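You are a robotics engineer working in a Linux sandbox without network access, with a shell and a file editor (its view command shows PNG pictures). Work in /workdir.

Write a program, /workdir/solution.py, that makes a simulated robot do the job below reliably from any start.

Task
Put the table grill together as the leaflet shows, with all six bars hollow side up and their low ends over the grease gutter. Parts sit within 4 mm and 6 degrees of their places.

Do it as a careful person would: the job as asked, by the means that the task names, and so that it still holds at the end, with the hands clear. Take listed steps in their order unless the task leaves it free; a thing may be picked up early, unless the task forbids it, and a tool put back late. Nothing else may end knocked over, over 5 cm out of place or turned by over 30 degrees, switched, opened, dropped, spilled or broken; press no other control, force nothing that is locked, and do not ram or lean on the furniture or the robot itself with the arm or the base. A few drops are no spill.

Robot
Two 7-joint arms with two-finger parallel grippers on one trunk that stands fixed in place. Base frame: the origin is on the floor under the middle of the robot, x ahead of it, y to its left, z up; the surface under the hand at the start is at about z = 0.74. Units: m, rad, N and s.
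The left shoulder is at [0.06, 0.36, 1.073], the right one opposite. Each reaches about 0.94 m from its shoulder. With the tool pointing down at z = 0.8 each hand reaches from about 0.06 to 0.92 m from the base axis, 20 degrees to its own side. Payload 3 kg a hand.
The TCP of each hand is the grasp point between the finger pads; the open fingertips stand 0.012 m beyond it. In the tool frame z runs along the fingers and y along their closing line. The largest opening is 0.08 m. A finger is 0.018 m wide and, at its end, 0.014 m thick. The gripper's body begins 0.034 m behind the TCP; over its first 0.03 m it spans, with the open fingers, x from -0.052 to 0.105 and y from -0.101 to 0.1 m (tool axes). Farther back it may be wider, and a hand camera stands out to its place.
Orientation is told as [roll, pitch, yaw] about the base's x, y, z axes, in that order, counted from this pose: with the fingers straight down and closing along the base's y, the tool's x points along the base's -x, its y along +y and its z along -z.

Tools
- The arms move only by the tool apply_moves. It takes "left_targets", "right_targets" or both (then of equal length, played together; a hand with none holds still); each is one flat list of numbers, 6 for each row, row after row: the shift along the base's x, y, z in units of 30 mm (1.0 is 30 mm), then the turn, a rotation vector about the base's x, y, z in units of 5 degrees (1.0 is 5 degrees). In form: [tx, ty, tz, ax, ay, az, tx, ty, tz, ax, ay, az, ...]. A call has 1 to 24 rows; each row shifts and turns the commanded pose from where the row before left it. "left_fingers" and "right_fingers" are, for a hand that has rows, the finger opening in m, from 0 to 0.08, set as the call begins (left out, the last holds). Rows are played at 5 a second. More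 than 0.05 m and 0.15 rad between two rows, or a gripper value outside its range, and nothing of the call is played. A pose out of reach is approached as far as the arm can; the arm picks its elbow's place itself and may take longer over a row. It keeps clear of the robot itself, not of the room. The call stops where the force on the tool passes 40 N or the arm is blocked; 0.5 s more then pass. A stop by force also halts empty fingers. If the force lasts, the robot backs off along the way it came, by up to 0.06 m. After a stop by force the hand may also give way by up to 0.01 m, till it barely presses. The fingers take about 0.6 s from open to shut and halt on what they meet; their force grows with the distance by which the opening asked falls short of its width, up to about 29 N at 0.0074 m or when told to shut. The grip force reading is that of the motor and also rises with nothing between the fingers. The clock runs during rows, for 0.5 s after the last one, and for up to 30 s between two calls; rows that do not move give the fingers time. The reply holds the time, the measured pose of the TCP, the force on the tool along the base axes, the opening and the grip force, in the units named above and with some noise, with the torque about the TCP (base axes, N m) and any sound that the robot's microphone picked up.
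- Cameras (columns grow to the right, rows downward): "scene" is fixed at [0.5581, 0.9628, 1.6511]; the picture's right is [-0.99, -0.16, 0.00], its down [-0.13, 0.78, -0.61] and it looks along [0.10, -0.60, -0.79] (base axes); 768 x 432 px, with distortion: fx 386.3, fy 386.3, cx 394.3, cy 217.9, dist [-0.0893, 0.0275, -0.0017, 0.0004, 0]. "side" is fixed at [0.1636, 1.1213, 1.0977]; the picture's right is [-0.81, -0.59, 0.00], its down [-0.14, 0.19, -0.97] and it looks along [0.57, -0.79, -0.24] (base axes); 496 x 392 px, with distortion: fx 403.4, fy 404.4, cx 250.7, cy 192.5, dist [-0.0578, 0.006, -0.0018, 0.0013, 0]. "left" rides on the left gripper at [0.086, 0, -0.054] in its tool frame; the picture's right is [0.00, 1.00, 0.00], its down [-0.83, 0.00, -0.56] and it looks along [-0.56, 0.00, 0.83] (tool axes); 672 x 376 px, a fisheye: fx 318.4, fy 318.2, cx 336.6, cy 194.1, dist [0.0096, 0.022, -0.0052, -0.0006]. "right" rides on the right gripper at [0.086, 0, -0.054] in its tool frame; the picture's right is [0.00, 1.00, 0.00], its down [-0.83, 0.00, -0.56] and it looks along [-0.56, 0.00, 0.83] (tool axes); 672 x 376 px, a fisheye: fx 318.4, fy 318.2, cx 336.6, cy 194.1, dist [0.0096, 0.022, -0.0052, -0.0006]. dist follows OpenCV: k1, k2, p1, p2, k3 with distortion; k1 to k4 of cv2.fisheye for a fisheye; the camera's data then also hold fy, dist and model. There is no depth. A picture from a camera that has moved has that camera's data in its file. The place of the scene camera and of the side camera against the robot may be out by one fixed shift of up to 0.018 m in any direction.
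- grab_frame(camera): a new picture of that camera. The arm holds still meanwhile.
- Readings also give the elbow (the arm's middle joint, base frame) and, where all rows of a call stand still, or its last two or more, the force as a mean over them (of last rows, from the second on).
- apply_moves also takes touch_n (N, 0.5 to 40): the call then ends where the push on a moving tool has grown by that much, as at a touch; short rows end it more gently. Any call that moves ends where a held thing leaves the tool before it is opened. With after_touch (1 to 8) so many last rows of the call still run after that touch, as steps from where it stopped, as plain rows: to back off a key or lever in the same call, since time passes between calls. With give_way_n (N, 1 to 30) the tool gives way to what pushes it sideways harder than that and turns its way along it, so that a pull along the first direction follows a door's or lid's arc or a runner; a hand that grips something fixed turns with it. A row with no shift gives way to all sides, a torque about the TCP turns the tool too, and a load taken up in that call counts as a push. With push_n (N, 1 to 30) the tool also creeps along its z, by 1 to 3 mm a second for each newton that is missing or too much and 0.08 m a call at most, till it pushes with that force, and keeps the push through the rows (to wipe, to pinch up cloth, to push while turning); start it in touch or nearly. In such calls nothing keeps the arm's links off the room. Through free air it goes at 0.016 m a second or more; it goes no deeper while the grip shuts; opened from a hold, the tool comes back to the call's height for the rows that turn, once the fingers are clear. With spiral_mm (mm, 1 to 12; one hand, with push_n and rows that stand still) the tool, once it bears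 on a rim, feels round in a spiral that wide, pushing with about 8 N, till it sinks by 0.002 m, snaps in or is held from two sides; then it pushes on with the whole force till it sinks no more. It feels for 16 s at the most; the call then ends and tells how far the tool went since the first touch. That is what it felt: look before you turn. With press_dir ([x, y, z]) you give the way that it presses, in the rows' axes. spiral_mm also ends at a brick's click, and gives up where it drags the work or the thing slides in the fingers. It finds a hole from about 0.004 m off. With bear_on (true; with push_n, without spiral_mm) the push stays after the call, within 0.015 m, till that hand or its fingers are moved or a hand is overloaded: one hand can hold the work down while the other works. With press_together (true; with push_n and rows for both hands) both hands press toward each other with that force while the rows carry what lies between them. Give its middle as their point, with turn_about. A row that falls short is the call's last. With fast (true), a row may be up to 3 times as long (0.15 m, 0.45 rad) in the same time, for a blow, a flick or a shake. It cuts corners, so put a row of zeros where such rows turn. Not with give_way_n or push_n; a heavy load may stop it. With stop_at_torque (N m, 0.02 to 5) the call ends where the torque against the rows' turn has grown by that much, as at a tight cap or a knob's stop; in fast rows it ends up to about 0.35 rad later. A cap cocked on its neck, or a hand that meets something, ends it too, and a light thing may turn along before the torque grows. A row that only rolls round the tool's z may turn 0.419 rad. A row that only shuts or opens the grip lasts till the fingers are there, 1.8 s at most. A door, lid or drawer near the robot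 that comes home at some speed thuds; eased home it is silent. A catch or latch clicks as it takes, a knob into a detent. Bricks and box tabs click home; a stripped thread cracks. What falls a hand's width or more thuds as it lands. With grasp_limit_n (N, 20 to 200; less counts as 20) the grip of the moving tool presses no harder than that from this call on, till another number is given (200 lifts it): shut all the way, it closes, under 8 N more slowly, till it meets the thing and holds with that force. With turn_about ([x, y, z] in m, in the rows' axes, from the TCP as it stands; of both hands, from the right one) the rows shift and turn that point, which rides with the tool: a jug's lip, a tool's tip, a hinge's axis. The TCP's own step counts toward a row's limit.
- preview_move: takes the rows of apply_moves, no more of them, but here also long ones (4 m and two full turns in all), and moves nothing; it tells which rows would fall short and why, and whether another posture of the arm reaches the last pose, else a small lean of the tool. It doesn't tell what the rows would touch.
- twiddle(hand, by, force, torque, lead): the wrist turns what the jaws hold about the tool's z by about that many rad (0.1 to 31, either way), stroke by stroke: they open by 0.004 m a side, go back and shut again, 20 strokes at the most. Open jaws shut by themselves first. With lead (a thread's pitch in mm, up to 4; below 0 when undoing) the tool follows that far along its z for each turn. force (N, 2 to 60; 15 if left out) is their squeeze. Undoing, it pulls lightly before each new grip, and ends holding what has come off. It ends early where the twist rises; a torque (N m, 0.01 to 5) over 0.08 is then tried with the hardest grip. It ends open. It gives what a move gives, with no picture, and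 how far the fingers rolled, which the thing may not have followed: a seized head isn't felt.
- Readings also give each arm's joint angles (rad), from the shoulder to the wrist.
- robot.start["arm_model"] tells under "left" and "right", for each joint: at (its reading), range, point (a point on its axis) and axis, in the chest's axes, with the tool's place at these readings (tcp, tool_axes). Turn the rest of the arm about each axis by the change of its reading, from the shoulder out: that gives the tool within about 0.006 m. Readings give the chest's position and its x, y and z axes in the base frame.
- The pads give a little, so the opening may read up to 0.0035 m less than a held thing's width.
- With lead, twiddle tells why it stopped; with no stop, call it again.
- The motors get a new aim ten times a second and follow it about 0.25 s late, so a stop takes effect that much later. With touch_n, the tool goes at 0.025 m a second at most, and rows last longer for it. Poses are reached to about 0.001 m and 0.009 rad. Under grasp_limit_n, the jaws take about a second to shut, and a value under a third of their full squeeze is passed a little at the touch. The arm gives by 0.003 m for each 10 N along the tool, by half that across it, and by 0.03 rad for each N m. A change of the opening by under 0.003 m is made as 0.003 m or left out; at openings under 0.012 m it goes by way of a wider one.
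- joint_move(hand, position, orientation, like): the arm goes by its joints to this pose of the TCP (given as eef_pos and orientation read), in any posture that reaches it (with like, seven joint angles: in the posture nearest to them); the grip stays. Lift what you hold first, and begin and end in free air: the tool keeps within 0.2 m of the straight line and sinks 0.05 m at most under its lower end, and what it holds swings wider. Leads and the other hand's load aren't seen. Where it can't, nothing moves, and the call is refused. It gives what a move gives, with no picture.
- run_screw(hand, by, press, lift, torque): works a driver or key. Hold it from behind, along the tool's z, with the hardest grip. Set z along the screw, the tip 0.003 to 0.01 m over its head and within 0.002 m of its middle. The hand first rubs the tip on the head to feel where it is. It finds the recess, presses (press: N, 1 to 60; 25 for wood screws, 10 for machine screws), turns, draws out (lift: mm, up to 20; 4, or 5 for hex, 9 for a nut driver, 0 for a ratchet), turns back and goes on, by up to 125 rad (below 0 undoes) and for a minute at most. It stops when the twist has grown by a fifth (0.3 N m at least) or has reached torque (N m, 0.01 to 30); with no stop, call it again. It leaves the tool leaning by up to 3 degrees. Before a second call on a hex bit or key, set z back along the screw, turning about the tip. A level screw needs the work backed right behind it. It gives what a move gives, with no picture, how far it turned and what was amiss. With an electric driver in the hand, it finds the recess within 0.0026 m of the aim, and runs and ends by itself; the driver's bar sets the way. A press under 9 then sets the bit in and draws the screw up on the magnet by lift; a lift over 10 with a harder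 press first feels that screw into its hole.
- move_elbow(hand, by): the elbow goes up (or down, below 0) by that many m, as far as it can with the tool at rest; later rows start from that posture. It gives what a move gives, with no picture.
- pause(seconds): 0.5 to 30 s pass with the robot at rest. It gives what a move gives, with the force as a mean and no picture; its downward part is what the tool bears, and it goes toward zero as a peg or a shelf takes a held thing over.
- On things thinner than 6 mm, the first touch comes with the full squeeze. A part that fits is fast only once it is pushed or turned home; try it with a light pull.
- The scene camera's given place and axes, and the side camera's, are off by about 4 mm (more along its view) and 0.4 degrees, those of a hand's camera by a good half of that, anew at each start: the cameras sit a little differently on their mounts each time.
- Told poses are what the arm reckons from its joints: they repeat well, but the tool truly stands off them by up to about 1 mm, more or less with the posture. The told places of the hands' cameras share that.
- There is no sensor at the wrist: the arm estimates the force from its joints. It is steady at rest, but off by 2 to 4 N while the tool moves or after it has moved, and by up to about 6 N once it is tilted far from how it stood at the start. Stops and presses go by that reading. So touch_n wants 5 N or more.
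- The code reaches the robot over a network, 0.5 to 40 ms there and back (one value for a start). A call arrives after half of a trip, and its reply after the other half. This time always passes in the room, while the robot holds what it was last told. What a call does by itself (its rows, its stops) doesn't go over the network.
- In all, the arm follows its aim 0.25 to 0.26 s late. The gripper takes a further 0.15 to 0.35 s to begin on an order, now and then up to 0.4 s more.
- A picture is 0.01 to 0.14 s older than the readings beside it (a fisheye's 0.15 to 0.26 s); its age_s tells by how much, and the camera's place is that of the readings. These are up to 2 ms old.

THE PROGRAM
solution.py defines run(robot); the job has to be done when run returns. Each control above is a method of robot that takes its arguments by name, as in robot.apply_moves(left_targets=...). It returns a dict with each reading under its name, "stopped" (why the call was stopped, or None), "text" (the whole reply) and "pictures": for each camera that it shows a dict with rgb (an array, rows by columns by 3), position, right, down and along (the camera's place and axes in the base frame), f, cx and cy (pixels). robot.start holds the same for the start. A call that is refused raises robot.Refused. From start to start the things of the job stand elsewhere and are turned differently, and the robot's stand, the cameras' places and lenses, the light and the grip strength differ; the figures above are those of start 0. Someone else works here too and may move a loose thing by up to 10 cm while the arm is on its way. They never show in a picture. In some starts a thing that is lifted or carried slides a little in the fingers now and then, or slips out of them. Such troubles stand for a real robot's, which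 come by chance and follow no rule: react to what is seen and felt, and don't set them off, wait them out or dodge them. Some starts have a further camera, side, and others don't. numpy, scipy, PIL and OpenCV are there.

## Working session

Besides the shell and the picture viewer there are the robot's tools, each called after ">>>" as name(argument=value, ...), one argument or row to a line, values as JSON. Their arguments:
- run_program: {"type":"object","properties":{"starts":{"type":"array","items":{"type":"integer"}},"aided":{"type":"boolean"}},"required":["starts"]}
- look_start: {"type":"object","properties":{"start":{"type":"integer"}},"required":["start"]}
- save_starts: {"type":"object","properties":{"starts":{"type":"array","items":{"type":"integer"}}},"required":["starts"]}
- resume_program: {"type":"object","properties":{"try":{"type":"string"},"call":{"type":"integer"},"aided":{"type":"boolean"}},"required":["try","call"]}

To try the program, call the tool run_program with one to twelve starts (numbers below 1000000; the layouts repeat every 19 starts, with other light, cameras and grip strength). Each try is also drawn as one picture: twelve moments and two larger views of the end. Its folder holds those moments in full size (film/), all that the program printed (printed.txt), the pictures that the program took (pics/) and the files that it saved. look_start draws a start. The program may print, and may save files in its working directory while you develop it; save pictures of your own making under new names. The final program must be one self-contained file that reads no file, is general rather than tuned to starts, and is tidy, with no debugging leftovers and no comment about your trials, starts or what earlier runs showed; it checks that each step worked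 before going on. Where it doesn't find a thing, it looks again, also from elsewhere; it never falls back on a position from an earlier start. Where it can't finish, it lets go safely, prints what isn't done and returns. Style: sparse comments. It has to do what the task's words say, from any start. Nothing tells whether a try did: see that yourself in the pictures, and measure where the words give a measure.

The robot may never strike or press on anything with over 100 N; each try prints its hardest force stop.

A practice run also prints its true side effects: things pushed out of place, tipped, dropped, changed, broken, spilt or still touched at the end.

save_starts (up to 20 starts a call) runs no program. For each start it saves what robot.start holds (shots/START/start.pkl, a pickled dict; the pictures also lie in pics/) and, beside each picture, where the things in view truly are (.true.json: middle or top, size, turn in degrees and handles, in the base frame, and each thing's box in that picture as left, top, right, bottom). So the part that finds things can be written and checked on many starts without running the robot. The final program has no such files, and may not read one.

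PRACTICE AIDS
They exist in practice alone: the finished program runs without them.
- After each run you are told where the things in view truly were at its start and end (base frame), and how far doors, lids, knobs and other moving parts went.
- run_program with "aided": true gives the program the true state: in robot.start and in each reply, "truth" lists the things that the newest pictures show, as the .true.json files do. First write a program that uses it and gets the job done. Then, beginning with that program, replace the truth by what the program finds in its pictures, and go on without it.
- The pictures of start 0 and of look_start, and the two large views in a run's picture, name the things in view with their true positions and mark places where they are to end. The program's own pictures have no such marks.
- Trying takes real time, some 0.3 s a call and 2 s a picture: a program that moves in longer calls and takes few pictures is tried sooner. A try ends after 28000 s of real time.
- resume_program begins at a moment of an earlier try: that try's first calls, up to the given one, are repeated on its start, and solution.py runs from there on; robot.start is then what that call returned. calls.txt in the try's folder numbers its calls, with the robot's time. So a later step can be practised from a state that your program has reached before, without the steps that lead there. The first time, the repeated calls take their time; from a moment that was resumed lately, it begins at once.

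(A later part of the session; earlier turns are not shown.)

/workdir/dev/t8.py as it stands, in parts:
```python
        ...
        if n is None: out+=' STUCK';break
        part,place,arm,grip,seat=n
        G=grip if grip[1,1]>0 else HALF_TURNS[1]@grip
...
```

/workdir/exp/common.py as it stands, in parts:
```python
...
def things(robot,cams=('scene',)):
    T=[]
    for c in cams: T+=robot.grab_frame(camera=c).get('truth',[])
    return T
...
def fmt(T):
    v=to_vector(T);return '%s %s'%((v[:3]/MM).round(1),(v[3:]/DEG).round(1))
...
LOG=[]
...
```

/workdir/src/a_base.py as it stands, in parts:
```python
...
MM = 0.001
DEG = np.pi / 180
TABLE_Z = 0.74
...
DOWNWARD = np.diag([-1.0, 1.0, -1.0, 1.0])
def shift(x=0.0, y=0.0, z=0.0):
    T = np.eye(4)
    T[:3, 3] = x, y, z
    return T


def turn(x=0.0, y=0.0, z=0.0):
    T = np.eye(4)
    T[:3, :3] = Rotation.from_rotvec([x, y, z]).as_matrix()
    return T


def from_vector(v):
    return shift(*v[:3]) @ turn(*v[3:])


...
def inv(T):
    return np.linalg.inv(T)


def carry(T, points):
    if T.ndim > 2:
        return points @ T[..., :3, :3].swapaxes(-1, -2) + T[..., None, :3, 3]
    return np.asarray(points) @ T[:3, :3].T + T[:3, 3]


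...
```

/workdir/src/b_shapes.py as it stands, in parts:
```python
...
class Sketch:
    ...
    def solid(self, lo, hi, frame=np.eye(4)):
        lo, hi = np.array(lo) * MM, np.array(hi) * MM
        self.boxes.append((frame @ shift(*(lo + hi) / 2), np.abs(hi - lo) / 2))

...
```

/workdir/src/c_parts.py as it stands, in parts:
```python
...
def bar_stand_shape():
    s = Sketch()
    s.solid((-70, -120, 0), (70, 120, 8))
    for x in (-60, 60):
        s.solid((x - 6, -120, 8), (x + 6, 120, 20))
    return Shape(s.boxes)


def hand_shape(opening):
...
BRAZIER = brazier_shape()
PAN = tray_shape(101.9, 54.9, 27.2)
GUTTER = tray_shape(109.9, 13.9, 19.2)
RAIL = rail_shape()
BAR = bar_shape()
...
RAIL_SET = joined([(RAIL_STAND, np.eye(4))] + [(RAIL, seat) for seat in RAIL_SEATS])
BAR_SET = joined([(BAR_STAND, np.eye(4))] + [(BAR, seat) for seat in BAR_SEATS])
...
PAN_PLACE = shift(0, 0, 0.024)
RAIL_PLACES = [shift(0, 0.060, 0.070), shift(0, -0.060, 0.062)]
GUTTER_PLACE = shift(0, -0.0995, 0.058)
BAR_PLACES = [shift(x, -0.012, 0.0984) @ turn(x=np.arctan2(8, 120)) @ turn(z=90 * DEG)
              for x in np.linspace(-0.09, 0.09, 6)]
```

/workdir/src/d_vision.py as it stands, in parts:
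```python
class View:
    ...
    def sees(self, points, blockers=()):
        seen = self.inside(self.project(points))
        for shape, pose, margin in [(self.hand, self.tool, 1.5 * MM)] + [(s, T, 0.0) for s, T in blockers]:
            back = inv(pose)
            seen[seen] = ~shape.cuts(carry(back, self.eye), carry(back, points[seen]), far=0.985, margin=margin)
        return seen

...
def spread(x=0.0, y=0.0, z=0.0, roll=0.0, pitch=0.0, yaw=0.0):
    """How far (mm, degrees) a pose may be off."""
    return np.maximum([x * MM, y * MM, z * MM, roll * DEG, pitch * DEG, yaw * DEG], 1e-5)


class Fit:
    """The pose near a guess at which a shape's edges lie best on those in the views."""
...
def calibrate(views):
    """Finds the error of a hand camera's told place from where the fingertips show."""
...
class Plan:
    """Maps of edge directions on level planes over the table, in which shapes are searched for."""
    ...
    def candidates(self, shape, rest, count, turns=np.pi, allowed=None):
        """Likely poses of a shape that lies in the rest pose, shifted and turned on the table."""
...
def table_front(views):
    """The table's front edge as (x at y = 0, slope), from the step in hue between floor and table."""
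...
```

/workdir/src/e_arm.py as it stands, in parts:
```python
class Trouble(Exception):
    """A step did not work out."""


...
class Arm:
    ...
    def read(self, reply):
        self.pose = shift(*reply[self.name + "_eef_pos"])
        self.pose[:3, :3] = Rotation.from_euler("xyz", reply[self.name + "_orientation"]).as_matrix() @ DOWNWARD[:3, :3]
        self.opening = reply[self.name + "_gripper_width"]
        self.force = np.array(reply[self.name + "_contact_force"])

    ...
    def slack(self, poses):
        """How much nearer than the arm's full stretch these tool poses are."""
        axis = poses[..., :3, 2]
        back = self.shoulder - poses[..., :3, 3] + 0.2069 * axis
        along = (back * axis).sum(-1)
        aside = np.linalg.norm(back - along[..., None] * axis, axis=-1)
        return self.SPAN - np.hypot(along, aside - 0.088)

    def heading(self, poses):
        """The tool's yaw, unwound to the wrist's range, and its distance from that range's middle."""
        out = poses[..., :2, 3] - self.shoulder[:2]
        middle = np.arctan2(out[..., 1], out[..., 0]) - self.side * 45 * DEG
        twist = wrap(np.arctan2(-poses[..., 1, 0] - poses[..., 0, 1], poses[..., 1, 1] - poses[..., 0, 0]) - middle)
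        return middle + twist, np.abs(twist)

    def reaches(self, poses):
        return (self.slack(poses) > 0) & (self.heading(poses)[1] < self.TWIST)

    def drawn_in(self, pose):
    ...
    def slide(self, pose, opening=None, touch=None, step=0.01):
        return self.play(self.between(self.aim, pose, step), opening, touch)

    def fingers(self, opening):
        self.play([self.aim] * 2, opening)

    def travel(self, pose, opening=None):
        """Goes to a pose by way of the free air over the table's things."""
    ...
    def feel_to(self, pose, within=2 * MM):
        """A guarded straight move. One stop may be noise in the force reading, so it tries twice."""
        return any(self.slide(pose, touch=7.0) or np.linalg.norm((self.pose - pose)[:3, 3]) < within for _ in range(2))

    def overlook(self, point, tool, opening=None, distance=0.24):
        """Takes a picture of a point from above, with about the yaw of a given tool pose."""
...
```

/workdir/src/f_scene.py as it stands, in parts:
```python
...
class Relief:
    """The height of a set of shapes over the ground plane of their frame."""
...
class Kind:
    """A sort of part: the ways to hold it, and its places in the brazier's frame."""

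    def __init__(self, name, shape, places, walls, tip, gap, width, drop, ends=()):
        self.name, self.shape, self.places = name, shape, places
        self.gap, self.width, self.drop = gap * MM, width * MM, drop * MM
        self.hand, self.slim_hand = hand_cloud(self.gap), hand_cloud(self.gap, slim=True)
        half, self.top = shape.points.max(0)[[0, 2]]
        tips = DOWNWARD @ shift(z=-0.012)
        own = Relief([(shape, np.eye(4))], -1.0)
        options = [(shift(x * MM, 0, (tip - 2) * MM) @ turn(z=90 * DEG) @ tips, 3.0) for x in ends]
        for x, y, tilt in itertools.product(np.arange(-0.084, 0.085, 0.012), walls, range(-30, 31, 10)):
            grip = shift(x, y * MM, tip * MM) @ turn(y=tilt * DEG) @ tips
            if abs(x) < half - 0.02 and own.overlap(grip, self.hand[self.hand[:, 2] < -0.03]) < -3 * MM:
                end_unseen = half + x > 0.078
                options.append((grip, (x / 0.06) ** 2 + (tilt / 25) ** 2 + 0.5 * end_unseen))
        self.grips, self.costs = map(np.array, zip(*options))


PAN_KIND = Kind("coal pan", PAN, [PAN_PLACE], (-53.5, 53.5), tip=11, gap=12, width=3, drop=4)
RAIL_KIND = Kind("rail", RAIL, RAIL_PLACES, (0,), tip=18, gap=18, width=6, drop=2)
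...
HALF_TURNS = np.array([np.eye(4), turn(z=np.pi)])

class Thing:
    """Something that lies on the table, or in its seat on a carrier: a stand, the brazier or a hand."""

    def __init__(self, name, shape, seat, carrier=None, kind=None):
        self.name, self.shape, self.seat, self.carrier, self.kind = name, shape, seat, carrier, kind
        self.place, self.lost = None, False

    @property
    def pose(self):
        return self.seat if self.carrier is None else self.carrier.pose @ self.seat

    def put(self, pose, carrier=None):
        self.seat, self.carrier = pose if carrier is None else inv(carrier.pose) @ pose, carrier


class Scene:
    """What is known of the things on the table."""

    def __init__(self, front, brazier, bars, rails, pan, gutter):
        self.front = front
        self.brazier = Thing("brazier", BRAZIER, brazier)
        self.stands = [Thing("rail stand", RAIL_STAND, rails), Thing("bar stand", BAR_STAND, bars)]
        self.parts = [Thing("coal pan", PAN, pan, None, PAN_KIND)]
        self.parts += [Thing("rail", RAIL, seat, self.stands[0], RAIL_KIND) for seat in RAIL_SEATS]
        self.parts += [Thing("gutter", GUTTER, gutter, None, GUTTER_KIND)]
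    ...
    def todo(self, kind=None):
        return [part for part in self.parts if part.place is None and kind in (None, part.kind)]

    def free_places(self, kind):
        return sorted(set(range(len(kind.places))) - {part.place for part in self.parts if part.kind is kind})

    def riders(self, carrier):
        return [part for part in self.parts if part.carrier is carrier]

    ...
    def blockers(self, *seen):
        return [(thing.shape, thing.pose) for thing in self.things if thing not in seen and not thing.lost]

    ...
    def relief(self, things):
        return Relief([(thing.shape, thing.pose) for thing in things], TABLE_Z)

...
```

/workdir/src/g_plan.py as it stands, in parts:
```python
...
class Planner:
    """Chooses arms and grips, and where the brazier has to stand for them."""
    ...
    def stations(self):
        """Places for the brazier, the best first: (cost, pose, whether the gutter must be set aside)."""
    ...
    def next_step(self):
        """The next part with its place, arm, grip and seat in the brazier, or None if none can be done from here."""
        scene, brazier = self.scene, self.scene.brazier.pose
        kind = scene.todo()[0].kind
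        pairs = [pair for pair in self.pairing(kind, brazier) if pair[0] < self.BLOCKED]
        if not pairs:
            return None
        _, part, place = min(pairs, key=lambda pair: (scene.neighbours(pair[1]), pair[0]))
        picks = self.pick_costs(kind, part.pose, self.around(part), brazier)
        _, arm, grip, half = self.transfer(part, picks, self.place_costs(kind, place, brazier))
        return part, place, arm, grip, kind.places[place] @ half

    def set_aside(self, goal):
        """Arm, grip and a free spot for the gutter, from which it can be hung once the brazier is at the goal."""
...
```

View /workdir/runs/010_start0/film.png

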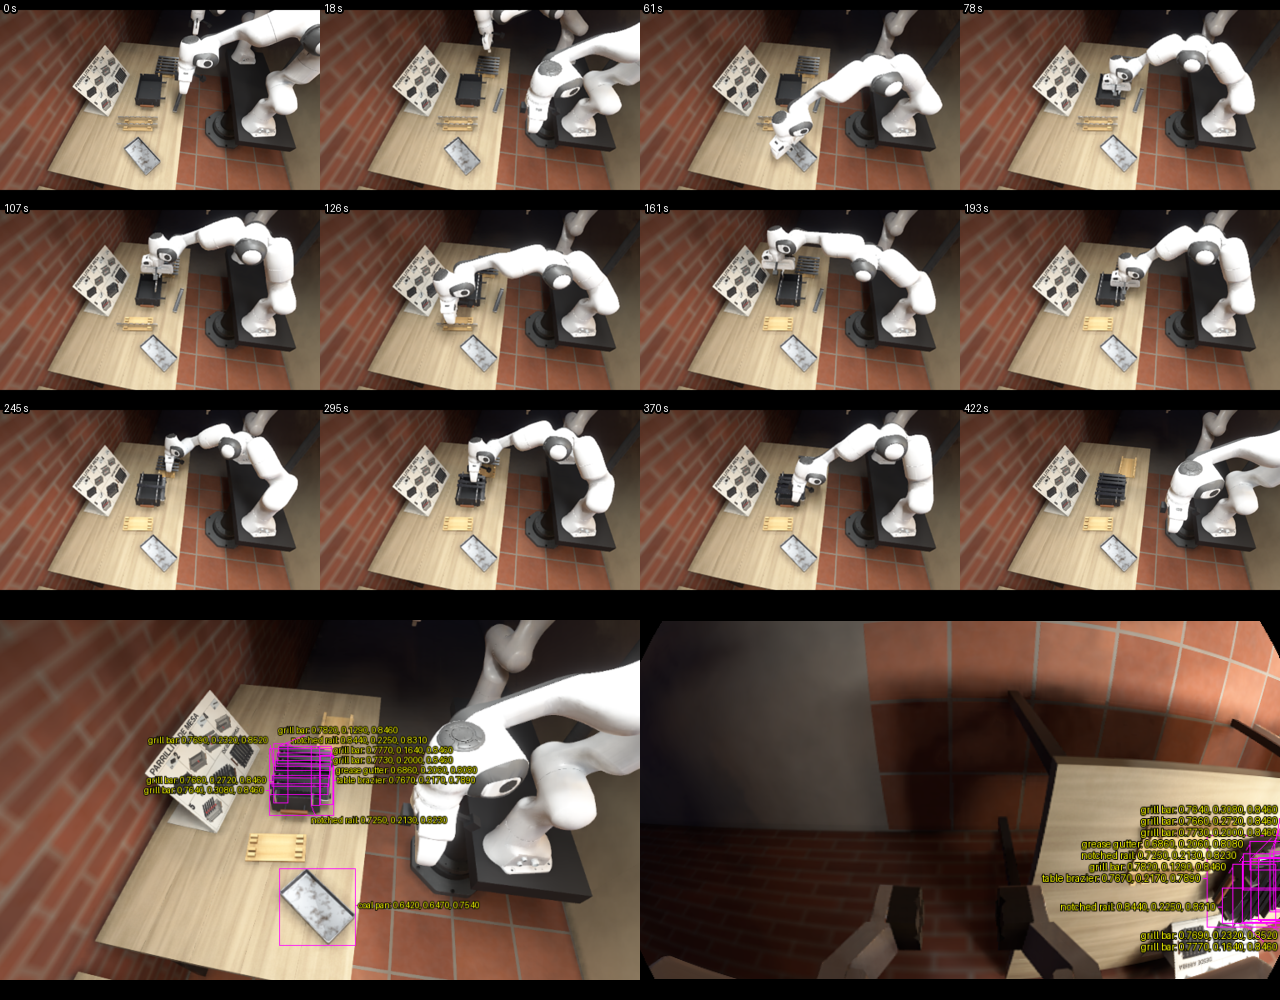

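```bash
cd /workdir; cp -r src /workdir/dev/src_old
python3 - <<'P'
import re
p='/workdir/src/c_parts.py';s=open(p).read()
s=s.replace("""        s.solid((x - 6, -120, 8), (x + 6, 120, 20))
""","""        s.solid((x - 6, -120, 8), (x + 6, 120, 20))
        for y in range(-120, 121, 40):
            s.solid((x - 6, max(y - 12, -120), 20), (x + 6, min(y + 12, 120), 28))
""")
open(p,'w').write(s)

p='/workdir/src/f_scene.py';s=open(p).read()
s=s.replace("def __init__(self, name, shape, places, walls, tip, gap, width, drop, ends=()):\n        self.name, self.shape, self.places = name, shape, places",
"def __init__(self, name, shape, places, play, walls, tip, gap, width, drop, hover, ends=()):\n        self.name, self.shape, self.places, self.play = name, shape, places, play")
s=s.replace("self.gap, self.width, self.drop = gap * MM, width * MM, drop * MM","self.gap, self.width, self.drop, self.hover = gap * MM, width * MM, drop * MM, hover * MM")
s=s.replace("+ 0.5 * end_unseen","+ 1.0 * end_unseen")
a=s.index('PAN_KIND =');b=s.index('KINDS = ')
s=s[:a]+'''PAN_KIND = Kind("coal pan", PAN, [PAN_PLACE], spread(4, 4, 0.3, 0, 0, 2), (-53.5, 53.5),
                tip=11, gap=12, width=2.9, drop=4, hover=50)
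RAIL_KIND = Kind("rail", RAIL, RAIL_PLACES, spread(1, 0.7, 0.3, 0.5, 0, 0.3), (0,),
                 tip=18, gap=18, width=6, drop=2, hover=42)
GUTTER_KIND = Kind("gutter", GUTTER, [GUTTER_PLACE], spread(4, 1.5, 0.3, 0, 0, 0.7), (-12.5, 12.5),
                   tip=7, gap=11, width=2.9, drop=4, hover=25, ends=(-108.5, 108.5))
BAR_KIND = Kind("bar", BAR, BAR_PLACES, spread(4, 0.3, 0.3, 0, 0, 0.1), (0,),
                tip=7.5, gap=27, width=23.5, drop=15, hover=25)
'''+s[b:]
s=s.replace("        self.place, self.lost = None, False\n","        self.place, self.lost = None, False\n")
s=s.replace('''class Scene:
''','''class Berth:
    """Where a part is to go: a seat on the table or on a carrier, which may be one of its kind's places."""

    def __init__(self, seat, carrier=None, place=None):
        self.seat, self.carrier, self.place = seat, carrier, place

    pose = Thing.pose


class Scene:
''')
open(p,'w').write(s)
P
cat > src/h_lookout.py <<'E'
class Lookout:
    """Keeps the scene in step with what the hands' cameras show."""

    def __init__(self, robot):
        self.arms = [Arm(robot, "left"), Arm(robot, "right")]
        self.scene = None

    def use(self, arm):
        for other in self.arms:
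            if other is not arm and np.linalg.norm((other.pose - other.home)[:3, 3]) > 0.03:
                other.travel(other.home)

    def scan(self, x, opening=None):
        """Pictures of the whole table, by arm."""
        views = {}
        for arm, stops in zip(self.arms, ((0.56, 0.27), (-0.26, 0.02))):
            self.use(arm)
            views[arm] = [arm.overlook(np.array([x, y, TABLE_Z]), shift(x, y) @ DOWNWARD, opening, 0.38) for y in stops]
        return views

    def survey(self):
        first = {arm: arm.look() for arm in self.arms}
        for x in (0.68, 0.75, 0.62):
            views = []
            for arm, own in self.scan(x, 0.08).items():
                calibrate([first[arm]] + own)
                views += own
            front, plan, found = table_front(views + list(first.values())), Plan(views), []
            for shape in (BRAZIER, BAR_SET, RAIL_SET, PAN, GUTTER):
                fit = search(plan, shape, [shift(z=TABLE_Z)], found, lambda points: on_table(front, points))
                if fit is None:
                    break
                found.append((shape, fit.pose))
            else:
                self.scene = Scene(front, *[pose for _, pose in found])
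                return
        raise Stuck("not all of the grill's parts could be found")

    def find(self, thing):
        """Looks for a thing round where it was last seen, then all over the table."""
        scene, last = self.scene, thing.pose[:3, 3]
        others = scene.blockers(thing, *scene.riders(thing))
        arm = min(self.arms, key=lambda arm: np.linalg.norm(arm.shoulder - last) - len(scene.riders(arm)))
        for wide in (False, True, True):
            if wide:
                plan = Plan(sum(self.scan(0.7).values(), []))
            else:
                self.use(arm)
                views = [arm.overlook(np.array([last[0], last[1] + y, TABLE_Z]), shift(*last) @ DOWNWARD, None, 0.36)
                         for y in (-0.06, 0.06)]
                plan = Plan(views, last[:2] - 0.18, last[:2] + 0.18)
            fit = search(plan, scene.whole(thing), [shift(z=TABLE_Z)], others, lambda points: on_table(scene.front, points))
            if fit:
                thing.put(fit.pose)
                thing.lost = False
                return
        raise Stuck(f"the {thing.name} could not be found")

    def locate(self, thing, views):
        """Updates the pose of something that stands on the table, with all that it carries."""
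        scene = self.scene
        fit = Fit(scene.whole(thing), thing.pose, views, spread(3, 3, 1, 0.1, 0.1, 1),
                  scene.blockers(thing, *scene.riders(thing)))
        if fit.latest < 0.35:
            thing.lost = True
            raise Trouble(f"the {thing.name} is no longer where it was")
        thing.put(fit.pose)

    def watch(self, view):
        """Makes sure that the things which a picture shows well have not been moved."""
        scene = self.scene
        for thing in scene.things:
            if thing.carrier is None and thing.shape.edges.size + len(scene.riders(thing)):
                shape = scene.whole(thing)
                if view.sees(carry(thing.pose, shape.points)).mean() > 0.6:
                    self.locate(thing, [view])

    def measure(self, part, views, doubt):
        """Updates the seat of a part on its carrier. Tells whether it was seen there."""
        fit = Fit(part.shape, part.pose, views, doubt, self.scene.blockers(part))
        if fit.support > 0.55:
            part.put(fit.pose, part.carrier)
        return fit.support > 0.55

    def check_hold(self, arm, part):
        if arm.opening < 1.2 * MM:
            part.put(part.pose)
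            part.lost = True
            raise Trouble(f"the {part.name} has left the fingers")

    def look_holding(self, arm, part):
        """Takes a picture, and updates how the part lies in the fingers."""
        self.check_hold(arm, part)
        view = arm.look()
        for scale in (1, 4):
            fit = Fit(part.shape, part.pose, [view], spread(3 * scale, 0.4, 2 * scale, 2, 3 * scale, 0.3),
                      reach=24 * scale ** 0.5, pivot=inv(part.seat))
            if fit.support > 0.55:
                part.put(fit.pose, arm)
                return view
        raise Stuck(f"the {part.name} lies askew in the fingers")

    def inspect(self, arm, parts):
        """Takes those of the parts off the list of done ones that two pictures show away from their places."""
        brazier, views = self.scene.brazier, []
        centre = np.mean([part.pose[:3, 3] for part in parts], axis=0)
        for yaw in (0, 50 * DEG):
            views.append(arm.overlook(centre, turn(z=yaw) @ arm.pose, distance=0.27))
            self.locate(brazier, views)
            unseen = [part for part in parts if not self.measure(part, views, part.kind.play)]
            parts = [part for part in parts if part in unseen or not close(part.seat, part.kind.places[part.place], 2.5, 3)]
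            if not parts:
                return
        for part in parts:
            part.place, part.lost = None, part in unseen
        raise Trouble(f"the {parts[0].name} does not sit in its place")
E
cat > src/i_job.py <<'E'
class Job(Lookout):
    PATIENCE = 24

    def __init__(self, robot):
        super().__init__(robot)
        self.arranged, self.drags, self.done = False, 0, False
        self.origin = self.goal = None

    def pick(self, arm, part, grip, goal):
        kind, base = part.kind, part.carrier or part
        self.use(arm)
        hover = shift(z=kind.top - carry(grip, [0, 0, 0.012])[2] + 0.014)
        views = [arm.overlook(part.pose[:3, 3], part.pose @ grip, kind.gap)]
        self.locate(base, views)
        arm.travel(hover @ part.pose @ grip)
        views.append(arm.look())
        self.locate(base, views)
        if base is not part and not self.measure(part, views, spread(2, 0.7, 1, 1, 0.3, 0.3)):
            part.lost = True
            raise Trouble(f"the {part.name} is no longer where it was")
        arm.slide(shift(z=-5 * MM) @ hover @ part.pose @ grip)
        if not arm.feel_to(part.pose @ grip):
            raise Trouble(f"the fingers did not get round the {part.name}")
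        arm.fingers(0.0)
        if abs(arm.opening - kind.width) > 1.5 * MM:
            arm.fingers(kind.gap)
            raise Trouble(f"the fingers did not shut on the {part.name}")
        self.origin, self.goal = Berth(part.seat, part.carrier), goal
        part.carrier, part.seat = arm, inv(grip)
        arm.slide(shift(z=0.04) @ arm.aim, step=0.005)

    def clearance(self, part, pose):
        """How far over a pose the held part must be let go, for the hand to stay off the other things."""
        around = self.scene.relief([thing for thing in self.scene.things if thing is not part])
        overlap = around.overlap(pose @ inv(part.seat), part.kind.hand)
        return np.clip(overlap + 2 * MM, 0.3 * MM, part.kind.drop + 2 * MM)

    def place(self, arm, part, berth):
        def tool(height):
            return shift(z=height) @ berth.pose @ inv(part.seat)

        def look():
            views.append(self.look_holding(arm, part))
            if berth.carrier:
                self.locate(berth.carrier, views[-2:])
            elif len(views) == 1:
                self.watch(views[0])

        views, hover = [], part.kind.hover
        high = max(arm.CLEAR_Z + 0.02 - tool(0)[2, 3], hover + 0.02)
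        arm.travel(tool(high))
        look()
        arm.slide(tool(high - 0.01))
        for attempt in range(5):
            if not arm.feel_to(tool(hover)):
                raise Trouble(f"the {part.name} met something")
            look()
            aside = from_vector(np.roll([1, 0, 0, 0, 0, 0], 1) * (0, 0, 1, -1, 0)[attempt] * MM)
            height = self.clearance(part, berth.pose)
            arm.slide(tool(hover - 5 * MM) @ aside)
            arm.feel_to(tool(height) @ aside)
            look()
            if close(shift(z=-height) @ part.pose, berth.pose, 3, 3):
                self.let_go(arm, part, berth)
                return
            arm.slide(shift(z=hover - height) @ arm.aim, step=0.005)
        raise Trouble(f"the {part.name} did not go home")

    def let_go(self, arm, part, berth):
        arm.fingers(part.kind.gap)
        part.seat, part.carrier, part.place = berth.seat, berth.carrier, berth.place
        arm.slide(shift(z=0.03) @ arm.aim, step=0.005)

    def deliver(self, part):
        arm, scene = part.carrier, self.scene
        self.check_hold(arm, part)
        self.use(arm)
        self.place(arm, part, Planner(scene, self.arms).destination(arm, part, self.goal, self.origin))
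        if part.place is not None:
            self.inspect(arm, [other for other in scene.riders(scene.brazier)
                               if other.kind is part.kind and other.place is not None])

    def drag(self, arm, grip, goal):
        brazier = self.scene.brazier
        self.use(arm)
        views = [arm.overlook(carry(brazier.pose, [0, 0, 0.06]), brazier.pose @ grip, 0.016, 0.3)]
        self.watch(views[0])
        arm.travel(shift(z=0.035) @ brazier.pose @ grip)
        self.locate(brazier, views + [arm.look()])
        if not arm.feel_to(brazier.pose @ grip):
            raise Trouble("the fingers did not get round the brazier's wall")
        arm.fingers(0.0)
        if 2 * MM < arm.opening < 8 * MM:
            self.drags += 1
            arm.slide(shift(*(goal - brazier.pose)[:2, 3]) @ arm.aim, step=0.008)
            brazier.put(shift(*(arm.pose - brazier.pose @ grip)[:2, 3]) @ brazier.pose)
        arm.fingers(0.016)
        arm.slide(shift(z=0.03) @ arm.aim, step=0.005)
        self.locate(brazier, [arm.overlook(carry(brazier.pose, [0, 0, 0.06]), arm.pose)])

    def arrange(self):
        """Takes one step towards a layout in which the arms reach every part and place."""
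        planner = Planner(self.scene, self.arms)
        for _, goal, clear in planner.stations():
            aside = clear and planner.set_aside(goal)
            if aside:
                arm, grip, spot = aside
                return self.pick(arm, planner.gutter, grip, Berth(spot))
            if not clear and goal is self.scene.brazier.pose:
                break
            if not clear and self.drags < 5:
                return self.drag(*planner.drag(goal)[1:], goal)
        self.arranged = True

    def step(self):
        scene = self.scene
        lost = [thing for thing in scene.things if thing.lost]
        held = [part for part in scene.parts if part.carrier in self.arms]
        if lost:
            self.arranged = False
            self.find(lost[0])
        elif held:
            self.deliver(held[0])
        elif not scene.todo():
            arm = min(self.arms, key=lambda arm: np.linalg.norm((arm.pose - scene.brazier.pose)[:3, 3]))
            self.use(arm)
            self.inspect(arm, [part for part in scene.parts if part.kind is not PAN_KIND])
            self.done = True
        elif not self.arranged:
            self.arrange()
        else:
            move = Planner(scene, self.arms).next_step()
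            if move is None:
                raise Stuck(f"no arm can take a {scene.todo()[0].name} to its place")
            self.pick(*move)

    def work(self):
        self.survey()
        troubles = 0
        for _ in range(120):
            try:
                self.step()
            except Trouble as trouble:
                print(f"Trying again: {trouble}.")
                troubles += 1
            if self.done:
                return
            if troubles > self.PATIENCE:
                break
        raise Stuck("too many steps went wrong")

    def finish(self):
        self.use(None)


def run(robot):
    job = Job(robot)
    try:
        job.work()
        print("The grill is put together.")
    except (Stuck, Trouble) as reason:
        print(f"Not finished: {reason}.")
    job.finish()
E
rm src/h_job.py
python3 - <<'P'
p='/workdir/src/e_arm.py';s=open(p).read()
s=s.replace('''    """A step did not work out."""
''','''    """A step did not work out, and can be tried again."""


class Stuck(Exception):
    """There is no way to go on."""
''')
open(p,'w').write(s)
p='/workdir/src/f_scene.py';s=open(p).read()
s=s.replace('''class Thing:
''','''def close(pose, goal, mm, degrees):
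    """Whether a part that looks the same when turned round lies that near the goal."""
    return any(np.linalg.norm(v[:3]) < mm * MM and np.linalg.norm(v[3:]) < degrees * DEG
               for v in map(to_vector, inv(goal) @ pose @ HALF_TURNS))


def on_table(front, points):
    inside = points[:, 0] - front[0] - front[1] * points[:, 1]
    return inside.min() > -0.12 and inside.max() < 0.52


def search(plan, shape, rests, others, possible):
    """The best fit of a shape in one of its rest poses, clear of the other shapes; None if there is no good one."""
    taken = Relief(others, TABLE_Z) if others else None

    def allowed(pose):
        return possible(carry(pose, shape.points)) and not (taken and taken.overlap(pose, shape.points) > 0.01)

    fits = [Fit(shape, guess, plan.views, spread(4, 4, 0.5, 0, 0, 1.5), others)
            for rest in rests for guess in plan.candidates(shape, rest, 5, 2 * np.pi, allowed)]
    return max((fit for fit in fits if fit.support > 0.6 and fit.count > 40), key=lambda fit: fit.support, default=None)


class Thing:
''')
open(p,'w').write(s)
p='/workdir/src/g_plan.py';s=open(p).read()
s=s.replace('''        """The next part with its place, arm, grip and seat in the brazier, or None if none can be done from here."""''','''        """The next arm, part, grip and berth, or None if no part can be done from here."""''')
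s=s.replace('''        return part, place, arm, grip, kind.places[place] @ half
''','''        return arm, part, grip, Berth(kind.places[place] @ half, scene.brazier, place)

    def destination(self, arm, part, goal, origin):
        """The goal for a held part if the arm reaches it, else another free place, else where the part came from."""
        scene, kind = self.scene, part.kind
        others = [Berth(kind.places[place] @ half, scene.brazier, place)
                  for place in scene.free_places(kind) for half in HALF_TURNS if kind is scene.todo()[0].kind]
        around = scene.relief([thing for thing in scene.things if thing is not part])
        for berth in [goal] + others + [origin]:
            tool = berth.pose @ inv(part.seat)
            if arm.reaches(tool, 5 * MM) and around.overlap(tool, kind.slim_hand) < kind.drop + 3 * MM:
                return berth
        raise Stuck(f"there is no place within reach for the {part.name}")
''')
open(p,'w').write(s)
p='/workdir/src/e_arm.py';s=open(p).read()
s=s.replace('''    def reaches(self, poses):
        return (self.slack(poses) > 0) & (self.heading(poses)[1] < self.TWIST)
''','''    def reaches(self, pose, stretch=0.0):
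        return self.slack(pose) > -stretch and self.heading(pose)[1] < self.TWIST + 20 * stretch
''')
open(p,'w').write(s)
P
cat > exp/trace.py <<'E'
import time,traceback
T0=time.time()
_Fit=Fit.__init__
NAMES={id(BRAZIER):'brazier',id(PAN):'pan',id(GUTTER):'gutter',id(RAIL):'rail',id(BAR):'bar',id(BAR_SET):'barset',id(RAIL_SET):'railset'}
OUT=open('trace.txt','w')
JOB=[]
NCALL=[0]
def say(*a): print(*a,file=OUT,flush=True)
_whole=Scene.whole
def whole(self,thing):
    s=_whole(self,thing);s.label=NAMES.get(id(thing.shape),thing.name)+'+';return s
Scene.whole=whole
def finit(self,shape,guess,views,doubt,*a,**k):
    _Fit(self,shape,guess,views,doubt,*a,**k)
    name=getattr(shape,'label',None) or NAMES.get(id(shape),'set')
    say('     fit',name,'v',[getattr(v,'n',-1) for v in views],'d',fmt(inv(guess)@self.pose),'sup %.2f %.2f n %d'%(self.support,self.latest,self.count),'err',(self.error/np.r_[[MM]*3,[DEG]*3]).round(1))
    FITS.append(dict(shape=name.rstrip('+'),views=[getattr(v,'n',-1) for v in views],pose=self.pose.tolist(),support=float(self.support)));json.dump(FITS,open('fits.json','w'))
FITS=[]
Fit.__init__=finit
_look2=Arm.look
def look2(self):
    v=_look2(self);v.n=len(LOG)-1;return v
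Arm.look=look2
_play=Arm.play
def play(self,poses,opening=None,touch=None):
    ok=_play(self,poses,opening,touch)
    e=inv(poses[-1])@self.pose
    if not ok or opening is not None or touch or np.linalg.norm(e[:3,3])>0.0015: say('       play',NCALL[0],self.name,'ok' if ok else 'STOP',touch,'miss',fmt(e),'F',self.force,'w %.1f'%(self.opening/MM))
    return ok
Arm.play=play
def show(x):
    if isinstance(x,Berth): return 'berth(%s %s %s)'%(x.carrier and x.carrier.name,x.place,fmt(x.seat))
    if isinstance(x,list): return str([show(y) for y in x])
    return x.name if hasattr(x,'name') else fmt(x) if isinstance(x,np.ndarray) and x.shape==(4,4) else str(x)[:30]
def snapshot():
    j=JOB[0]
    if j.scene is None: return
    S=j.scene;idx={id(t):i for i,t in enumerate(S.things)};idx.update({id(a):a.name for a in j.arms})
    SNAPS.append(dict(call=NCALL[0],view=len(LOG),front=list(S.front),mounts=[a.mount.tolist() for a in j.arms],things=[dict(seat=t.seat.tolist(),pose=t.pose.tolist(),carrier=idx.get(id(t.carrier)),place=t.place,lost=bool(t.lost)) for t in S.things]))
    json.dump(SNAPS,open('snaps.json','w'))
SNAPS=[]
def traced(name):
    f=getattr(Job,name)
    def g(self,*a,**k):
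        if not JOB: JOB.append(self)
        say(name,' '.join(show(x) for x in a),'call %d t %.0f cpu %.0f'%(NCALL[0],time.time()-T0,time.process_time()));snapshot()
        try: return f(self,*a,**k)
        except (Trouble,Stuck) as e:
            if not hasattr(e,'said'): e.said=1;say('!!',type(e).__name__,e)
            raise
        finally:
            if name=='inspect':
                for p in a[1]:
                    if p.place is not None: say('  => error',p.name,p.place,fmt(min((inv(p.kind.places[p.place])@p.seat@h for h in HALF_TURNS),key=lambda T:-T[0,0])))
    setattr(Job,name,g)
for n in ('survey','find','pick','place','let_go','inspect','drag','arrange','finish','nudge','hand_over','right'):
    if hasattr(Job,n): traced(n)
class Spy:
    def __init__(s,r): s.r=r;s.start=r.start;s.Refused=r.Refused
    def __getattr__(s,n):
        f=getattr(s.r,n)
        def g(**k):
            NCALL[0]+=1;r=f(**k)
            if r.get('stopped'): say('       stopped',NCALL[0],str(r['stopped'])[:200])
            for l in r.get('text','').split('\n'):
                if any(w in l.lower() for w in ('sound','thud','click','hear','short')): say('       text',NCALL[0],l[:200])
            return r
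        return g
_run=run
def run(robot):
    try: _run(Spy(robot))
    except Exception: say(traceback.format_exc());print(traceback.format_exc()[-300:])
    print('real %.0f cpu %.0f'%(time.time()-T0,time.process_time()))
E
dev/build.sh exp/common.py exp/trace.py
cd dev; sed -i 's/part,place,arm,grip,seat=n/arm,part,grip,b=n;place,seat=b.place,b.seat/' t8.py; OMP_NUM_THREADS=1 python3 t8.py $(seq 0 18) 2>&1 | cut -c1-220
```

```text
1372 solution.py
0 n 44 here 12.7 best 12.7 move [0. 0.] -> [0.785 0.218] t 2.5
     c0L(-24,10) r1L(-0,-0) r0L(-60,-0) g0L(-36,-0) b1L(-36,-10) b3L(-24,-0) b4L(-24,-0) b2L(-36,-0) b0L(-36,-10) b5R(-25,-20)
1 n 80 here 221.0 best 22.6 move [-0.08 -0.08] -> [0.674 0.132] drag 0.4 left [-35. -81.  57.] lean 0 aside right [ 0.63  -0.146] 90 t 4.0
     c0L(-24,10) r1L(-0,-0) r0L(-0,-0) g0L(-36,-0) b4R(-24,-0) b5R(-24,-0) b3R(-24,-0) b1R(-37,-20) b2R(-24,-10) b0L(-37,-30)
2 n 38 here 112.1 best 17.2 move [-0.04  0.04] -> [0.726 0.204] drag 0.2 left [-35. -81.  57.] lean 0 t 2.4
     c0L(-24,10) r0L(-0,-0) r1L(24,-10) g0R(-36,-0) b2L(-36,-0) b1L(-36,-10) b3R(-25,-20) b4R(-24,-10) b5R(-24,-0) b0L(-37,-20)
3 n 51 here 20.3 best 19.5 move [-0.1  -0.02] -> [0.668 0.147] drag 0.1 left [ 35. -81.  57.] lean 0 aside right [ 0.57 -0.13] -90 t 3.5
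     c0L(-24,10) r1L(-0,-0) r0L(-0,-0) g0R(-36,-0) b4R(-24,-0) b5R(-24,-0) b3R(-24,-0) b2R(-24,-0) b1R(-24,-10) b0R(-25,-20)
4 n 57 here 16.1 best 15.7 move [-0.04 -0.04] -> [0.756 0.177] drag 0.2 left [ 35. -81.  57.] lean 0 t 3.1
     c0L(-24,10) r1L(-0,-0) r0L(-60,-0) g0L(-36,-0) b5R(-36,-0) b0L(-36,-0) b2L(-24,-0) b1L(-36,-0) b4R(-24,-10) b3R(-25,-20)
5 n 56 here 39216.9 best 19.0 move [-0.16  0.04] -> [0.701 0.051] drag 0.5 left [-35. -81.  57.] lean 0 aside right [ 0.62  -0.254] 90 t 3.5
     c0L(-48,-10) r1L(-0,-0) r0L(12,-0) g0R(-36,-0) b1R(-24,-0) b5R(-24,-0) b4R(-24,-0) b3R(-24,-0) b2R(-24,-0) b0R(-24,-0)
6 n 52 here 4912.9 best 17.3 move [-0.04 -0.06] -> [0.767 0.111] drag 0.5 left [ 35. -81.  57.] lean 0 t 3.4
     c0L(-24,10) r1L(-0,-0) r0L(-60,-10) g0L(-84,-10) b1L(-36,-0) b0L(-36,-0) b2L(-24,-0) b5R(-24,-0) b4R(-24,-0) b3R(-24,-10)
7 n 49 here 44122.8 best 24.3 move [-0.18  0.02] -> [0.737 0.123] drag 1.5 left [  0. -81.  57.] lean 14 aside left [0.67  0.437] -90 t 2.9
     c0L(-48,10) r0L(-60,-0) r1L(-23,20) g0L(-36,-0) b2R(-24,-10) b1R(-25,-20) b5R(-24,-0) b4R(-24,-0) b3R(-24,-0) b0L(-37,-20)
8 n 92 here 114.5 best 14.3 move [-0.06 -0.08] -> [0.721 0.139] drag 0.1 left [-35. -81.  57.] lean 0 t 5.9
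     c0L(-24,10) r0L(-0,-0) r1L(-0,-0) g0L(-36,-0) b0R(-24,-0) b3L(-24,-0) b2R(-24,-0) b1R(-24,-0) b4L(-24,-0) b5L(-24,-0)
9 n 49 here 4915.4 best 16.7 move [-0.08 -0.  ] -> [0.751 0.062] drag 0.0 left [  0. -81.  57.] lean 0 t 3.0
     c0L(-24,10) r0L(-60,-0) r1L(36,-10) g0L(-72,-10) b1R(-36,-0) b2R(-24,-0) b5R(-24,-0) b4R(-24,-0) b3R(-24,-0) b0R(-24,-10)
10 n 59 here 39912.0 best 21.0 move [-0.1 -0. ] -> [0.705 0.224] drag 0.1 left [ 0. 81. 72.] lean 0 NO SPOT t 3.7
     c0L(-24,10) r0L(-0,-0) r1L(-0,-0) STUCK
11 n 56 here 12.7 best 12.7 move [0. 0.] -> [0.755 0.09 ] t 3.6
     c0L(-24,10) r1L(-0,-0) r0L(-60,-10) g0R(-36,-0) b5R(-24,-0) b4R(-24,-0) b3R(-24,-0) b2R(-24,-10) b1R(-36,-10) b0R(-37,-20)
12 n 33 here 4913.3 best 16.2 move [-0.08  0.02] -> [0.741 0.248] drag 0.1 left [  0. -81.  57.] lean 0 t 2.1
     c0L(-48,-10) r0L(-60,-0) r1L(-60,-0) g0L(-36,-0) b4L(-24,-0) b2L(-24,-0) b3L(-24,-0) b1L(-24,-10) b5R(-36,-10) b0L(-25,-20)
13 n 35 here 4912.1 best 14.4 move [-0.08 -0.04] -> [0.756 0.064] drag 0.0 left [ 35. -81.  57.] lean 0 t 2.1
     c0L(-24,10) r1L(-0,-0) r0L(-60,-10) g0L(-36,-0) b4R(-24,-0) b3R(-24,-0) b2R(-24,-0) b5R(-24,-0) b0L(-24,-0) b1L(-24,-0)
14 n 30 here 10.9 best 10.9 move [0. 0.] -> [0.761 0.165] t 2.1
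     c0L(-24,10) r1L(-0,-0) r0L(-60,-0) g0R(-36,-0) b5R(-24,-0) b3L(-24,-0) b1L(-24,-0) b2L(-24,-0) b0L(-24,-10) b4R(-24,-10)
15 n 69 here 113.9 best 18.9 move [-0.1   0.02] -> [0.668 0.151] drag 0.1 right [116.   0.  90.] lean 0 t 4.2
     c0L(-24,10) r1L(-0,-0) r0L(-0,-0) g0L(108,-0) b2R(-36,-10) b5R(-24,-0) b4R(-24,-0) b3R(-24,-0) b1L(-24,-10) b0L(-72,-10)
16 n 55 here 4910.3 best 17.9 move [-0.04  0.02] -> [0.787 0.256] drag 0.0 left [-35. -81.  57.] lean 0 t 2.6
     c0L(-24,10) r1L(-0,-0) r0L(-72,-0) g0L(-36,-10) b4L(-24,-0) b3L(-24,-0) b5L(-24,-0) b2L(-24,-0) b1L(-24,-10) b0L(-36,-10)
17 n 49 here 4911.9 best 16.4 move [-0.06 -0.  ] -> [0.727 0.051] drag 0.0 right [  0. -81.  57.] lean 0 t 3.3
     c0L(-24,10) r0L(-60,-0) r1L(-60,10) g0L(-84,-10) b4R(-24,-0) b5R(-24,-0) b3R(-24,-0) b1R(-24,-0) b2R(-24,-0) b0R(-24,-10)
18 n 51 here 4920.8 best 18.6 move [-0.14 -0.04] -> [0.691 0.029] drag 0.0 left [ 35. -81.  57.] lean 0 aside left [ 0.57  -0.217] 90 t 3.3
     c0L(-24,10) r0L(-0,-0) r1L(-0,-0) g0L(-36,-0) b1R(-24,-0) b4R(-24,-0) b3R(-24,-0) b5R(-24,-0) b2R(-24,-0) b0R(-24,-0)
coal pan 0 96 308 0.0
rail 0 150 150 0.0
rail 1 150 150 0.0
gutter 0 188 356 0.0
bar 0 168 168 0.9909713103553678
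bar 1 168 168 0.9909713103553678
bar 2 168 168 0.9909713103553678
bar 3 168 168 0.9909713103553678
bar 4 168 168 0.9909713103553678
bar 5 168 168 0.9909713103553678
```

>>> run_program(
  starts=[1,2],
)

```text
start 1: the program ran to its end; ended at 402 s after 205 calls; force stops 0; side effects: none; picture: runs/011_start1/film.png
truly, at the start (base frame, m): table brazier middle [0.752, 0.23, 0.789], turned -174.0 degrees; coal pan middle [0.796, 0.633, 0.754], turned -105.0 degrees; grease gutter middle [0.732, 0.046, 0.75], turned -179.0 degrees; notched rail middle [0.737, 0.452, 0.771], turned 1.0 degrees; notched rail middle [0.738, 0.402, 0.771], turned 1.0 degrees; grill bar middle [0.83, -0.066, 0.769], turned -88.0 degrees; grill bar middle [0.831, -0.106, 0.769], turned -88.0 degrees; grill bar middle [0.832, -0.146, 0.769], turned -88.0 degrees; grill bar middle [0.833, -0.186, 0.769], turned -88.0 degrees; grill bar middle [0.834, -0.226, 0.769], turned -88.0 degrees; grill bar middle [0.836, -0.266, 0.769], turned -88.0 degrees; notched block middle [0.833, -0.166, 0.754], turned -88.0 degrees
truly, at the end (base frame, m): table brazier middle [0.752, 0.231, 0.789], turned -174.0 degrees; coal pan middle [0.754, 0.213, 0.778], turned -174.0 degrees; grease gutter middle [0.742, 0.311, 0.808], turned 5.0 degrees; notched rail middle [0.747, 0.273, 0.823], turned 6.0 degrees; notched rail middle [0.759, 0.154, 0.831], turned 6.0 degrees; grill bar middle [0.734, 0.225, 0.846], turned -175.0 degrees; grill bar middle [0.77, 0.229, 0.846], turned -175.0 degrees; grill bar middle [0.832, -0.148, 0.769], turned -88.0 degrees; grill bar middle [0.834, -0.188, 0.769], turned -88.0 degrees; grill bar middle [0.662, 0.218, 0.846], turned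 5.0 degrees; grill bar middle [0.698, 0.221, 0.846], turned 5.0 degrees
Not finished: no arm can take a bar to its place.
real 386 cpu 29

start 2: the program ran to its end; ended at 753 s after 442 calls; force stops 0; side effects: none; picture: runs/011_start2/film.png
truly, at the start (base frame, m): table brazier middle [0.748, 0.165, 0.789], turned -93.0 degrees; coal pan middle [0.729, 0.659, 0.754], turned 50.0 degrees; grease gutter middle [0.603, -0.017, 0.75], turned 88.0 degrees; notched rail middle [0.811, 0.451, 0.771], turned 11.0 degrees; notched rail middle [0.82, 0.402, 0.771], turned 11.0 degrees; grill bar middle [0.765, -0.034, 0.769], turned -88.0 degrees; grill bar middle [0.766, -0.074, 0.769], turned -88.0 degrees; grill bar middle [0.768, -0.114, 0.769], turned -88.0 degrees; grill bar middle [0.769, -0.154, 0.769], turned -88.0 degrees; grill bar middle [0.77, -0.194, 0.769], turned -88.0 degrees; grill bar middle [0.771, -0.234, 0.769], turned -88.0 degrees; notched block middle [0.768, -0.134, 0.754], turned -88.0 degrees
truly, at the end (base frame, m): table brazier middle [0.706, 0.199, 0.789], turned -94.0 degrees; coal pan middle [0.723, 0.198, 0.778], turned -94.0 degrees; grease gutter middle [0.625, 0.204, 0.808], turned 86.0 degrees; notched rail middle [0.783, 0.195, 0.831], turned -94.0 degrees; notched rail middle [0.664, 0.202, 0.823], turned -94.0 degrees; grill bar middle [0.712, 0.217, 0.846], turned -94.0 degrees; grill bar middle [0.717, 0.253, 0.846], turned -94.0 degrees; grill bar middle [0.711, 0.289, 0.846], turned -94.0 degrees; grill bar middle [0.705, 0.109, 0.846], turned -94.0 degrees; grill bar middle [0.708, 0.145, 0.846], turned -94.0 degrees; grill bar middle [0.71, 0.181, 0.846], turned -94.0 degrees
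Trying again: the bar does not sit in its place.
Trying again: the fingers did not get round the bar.
Trying again: the fingers did not get round the bar.
Trying again: the fingers did not get round the bar.
Trying again: the fingers did not get round the bar.
Trying again: the fingers did not get round the bar.
Trying again: the fingers did not get round the bar.
Trying again: the fingers did not get round the bar.
Trying again: the fingers did not get round the bar.
Trying again: the fingers did not get round the bar.
Trying again: the fingers did not get round the bar.
Trying again: the fingers did not get round the bar.
Trying again: the fingers did not get round the bar.
Trying again: the fingers did not get round the bar.
Trying again: the fingers did not get round the bar.
Trying again: the fingers did not get round the bar.
Trying again: the fingers did not get round the bar.
Trying again: the fingers did not get round the bar.
Trying again: the fingers did not get round the bar.
Trying again: the fingers did not get round the bar.
Trying again: the fingers did not get round the bar.
Trying again: the fingers did not get round the bar.
Trying again: the fingers did not get round the bar.
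Trying again: the fingers did not get round the bar.
Trying again: the fingers did not get round the bar.
Not finished: too many steps went wrong.
real 717 cpu 61
```

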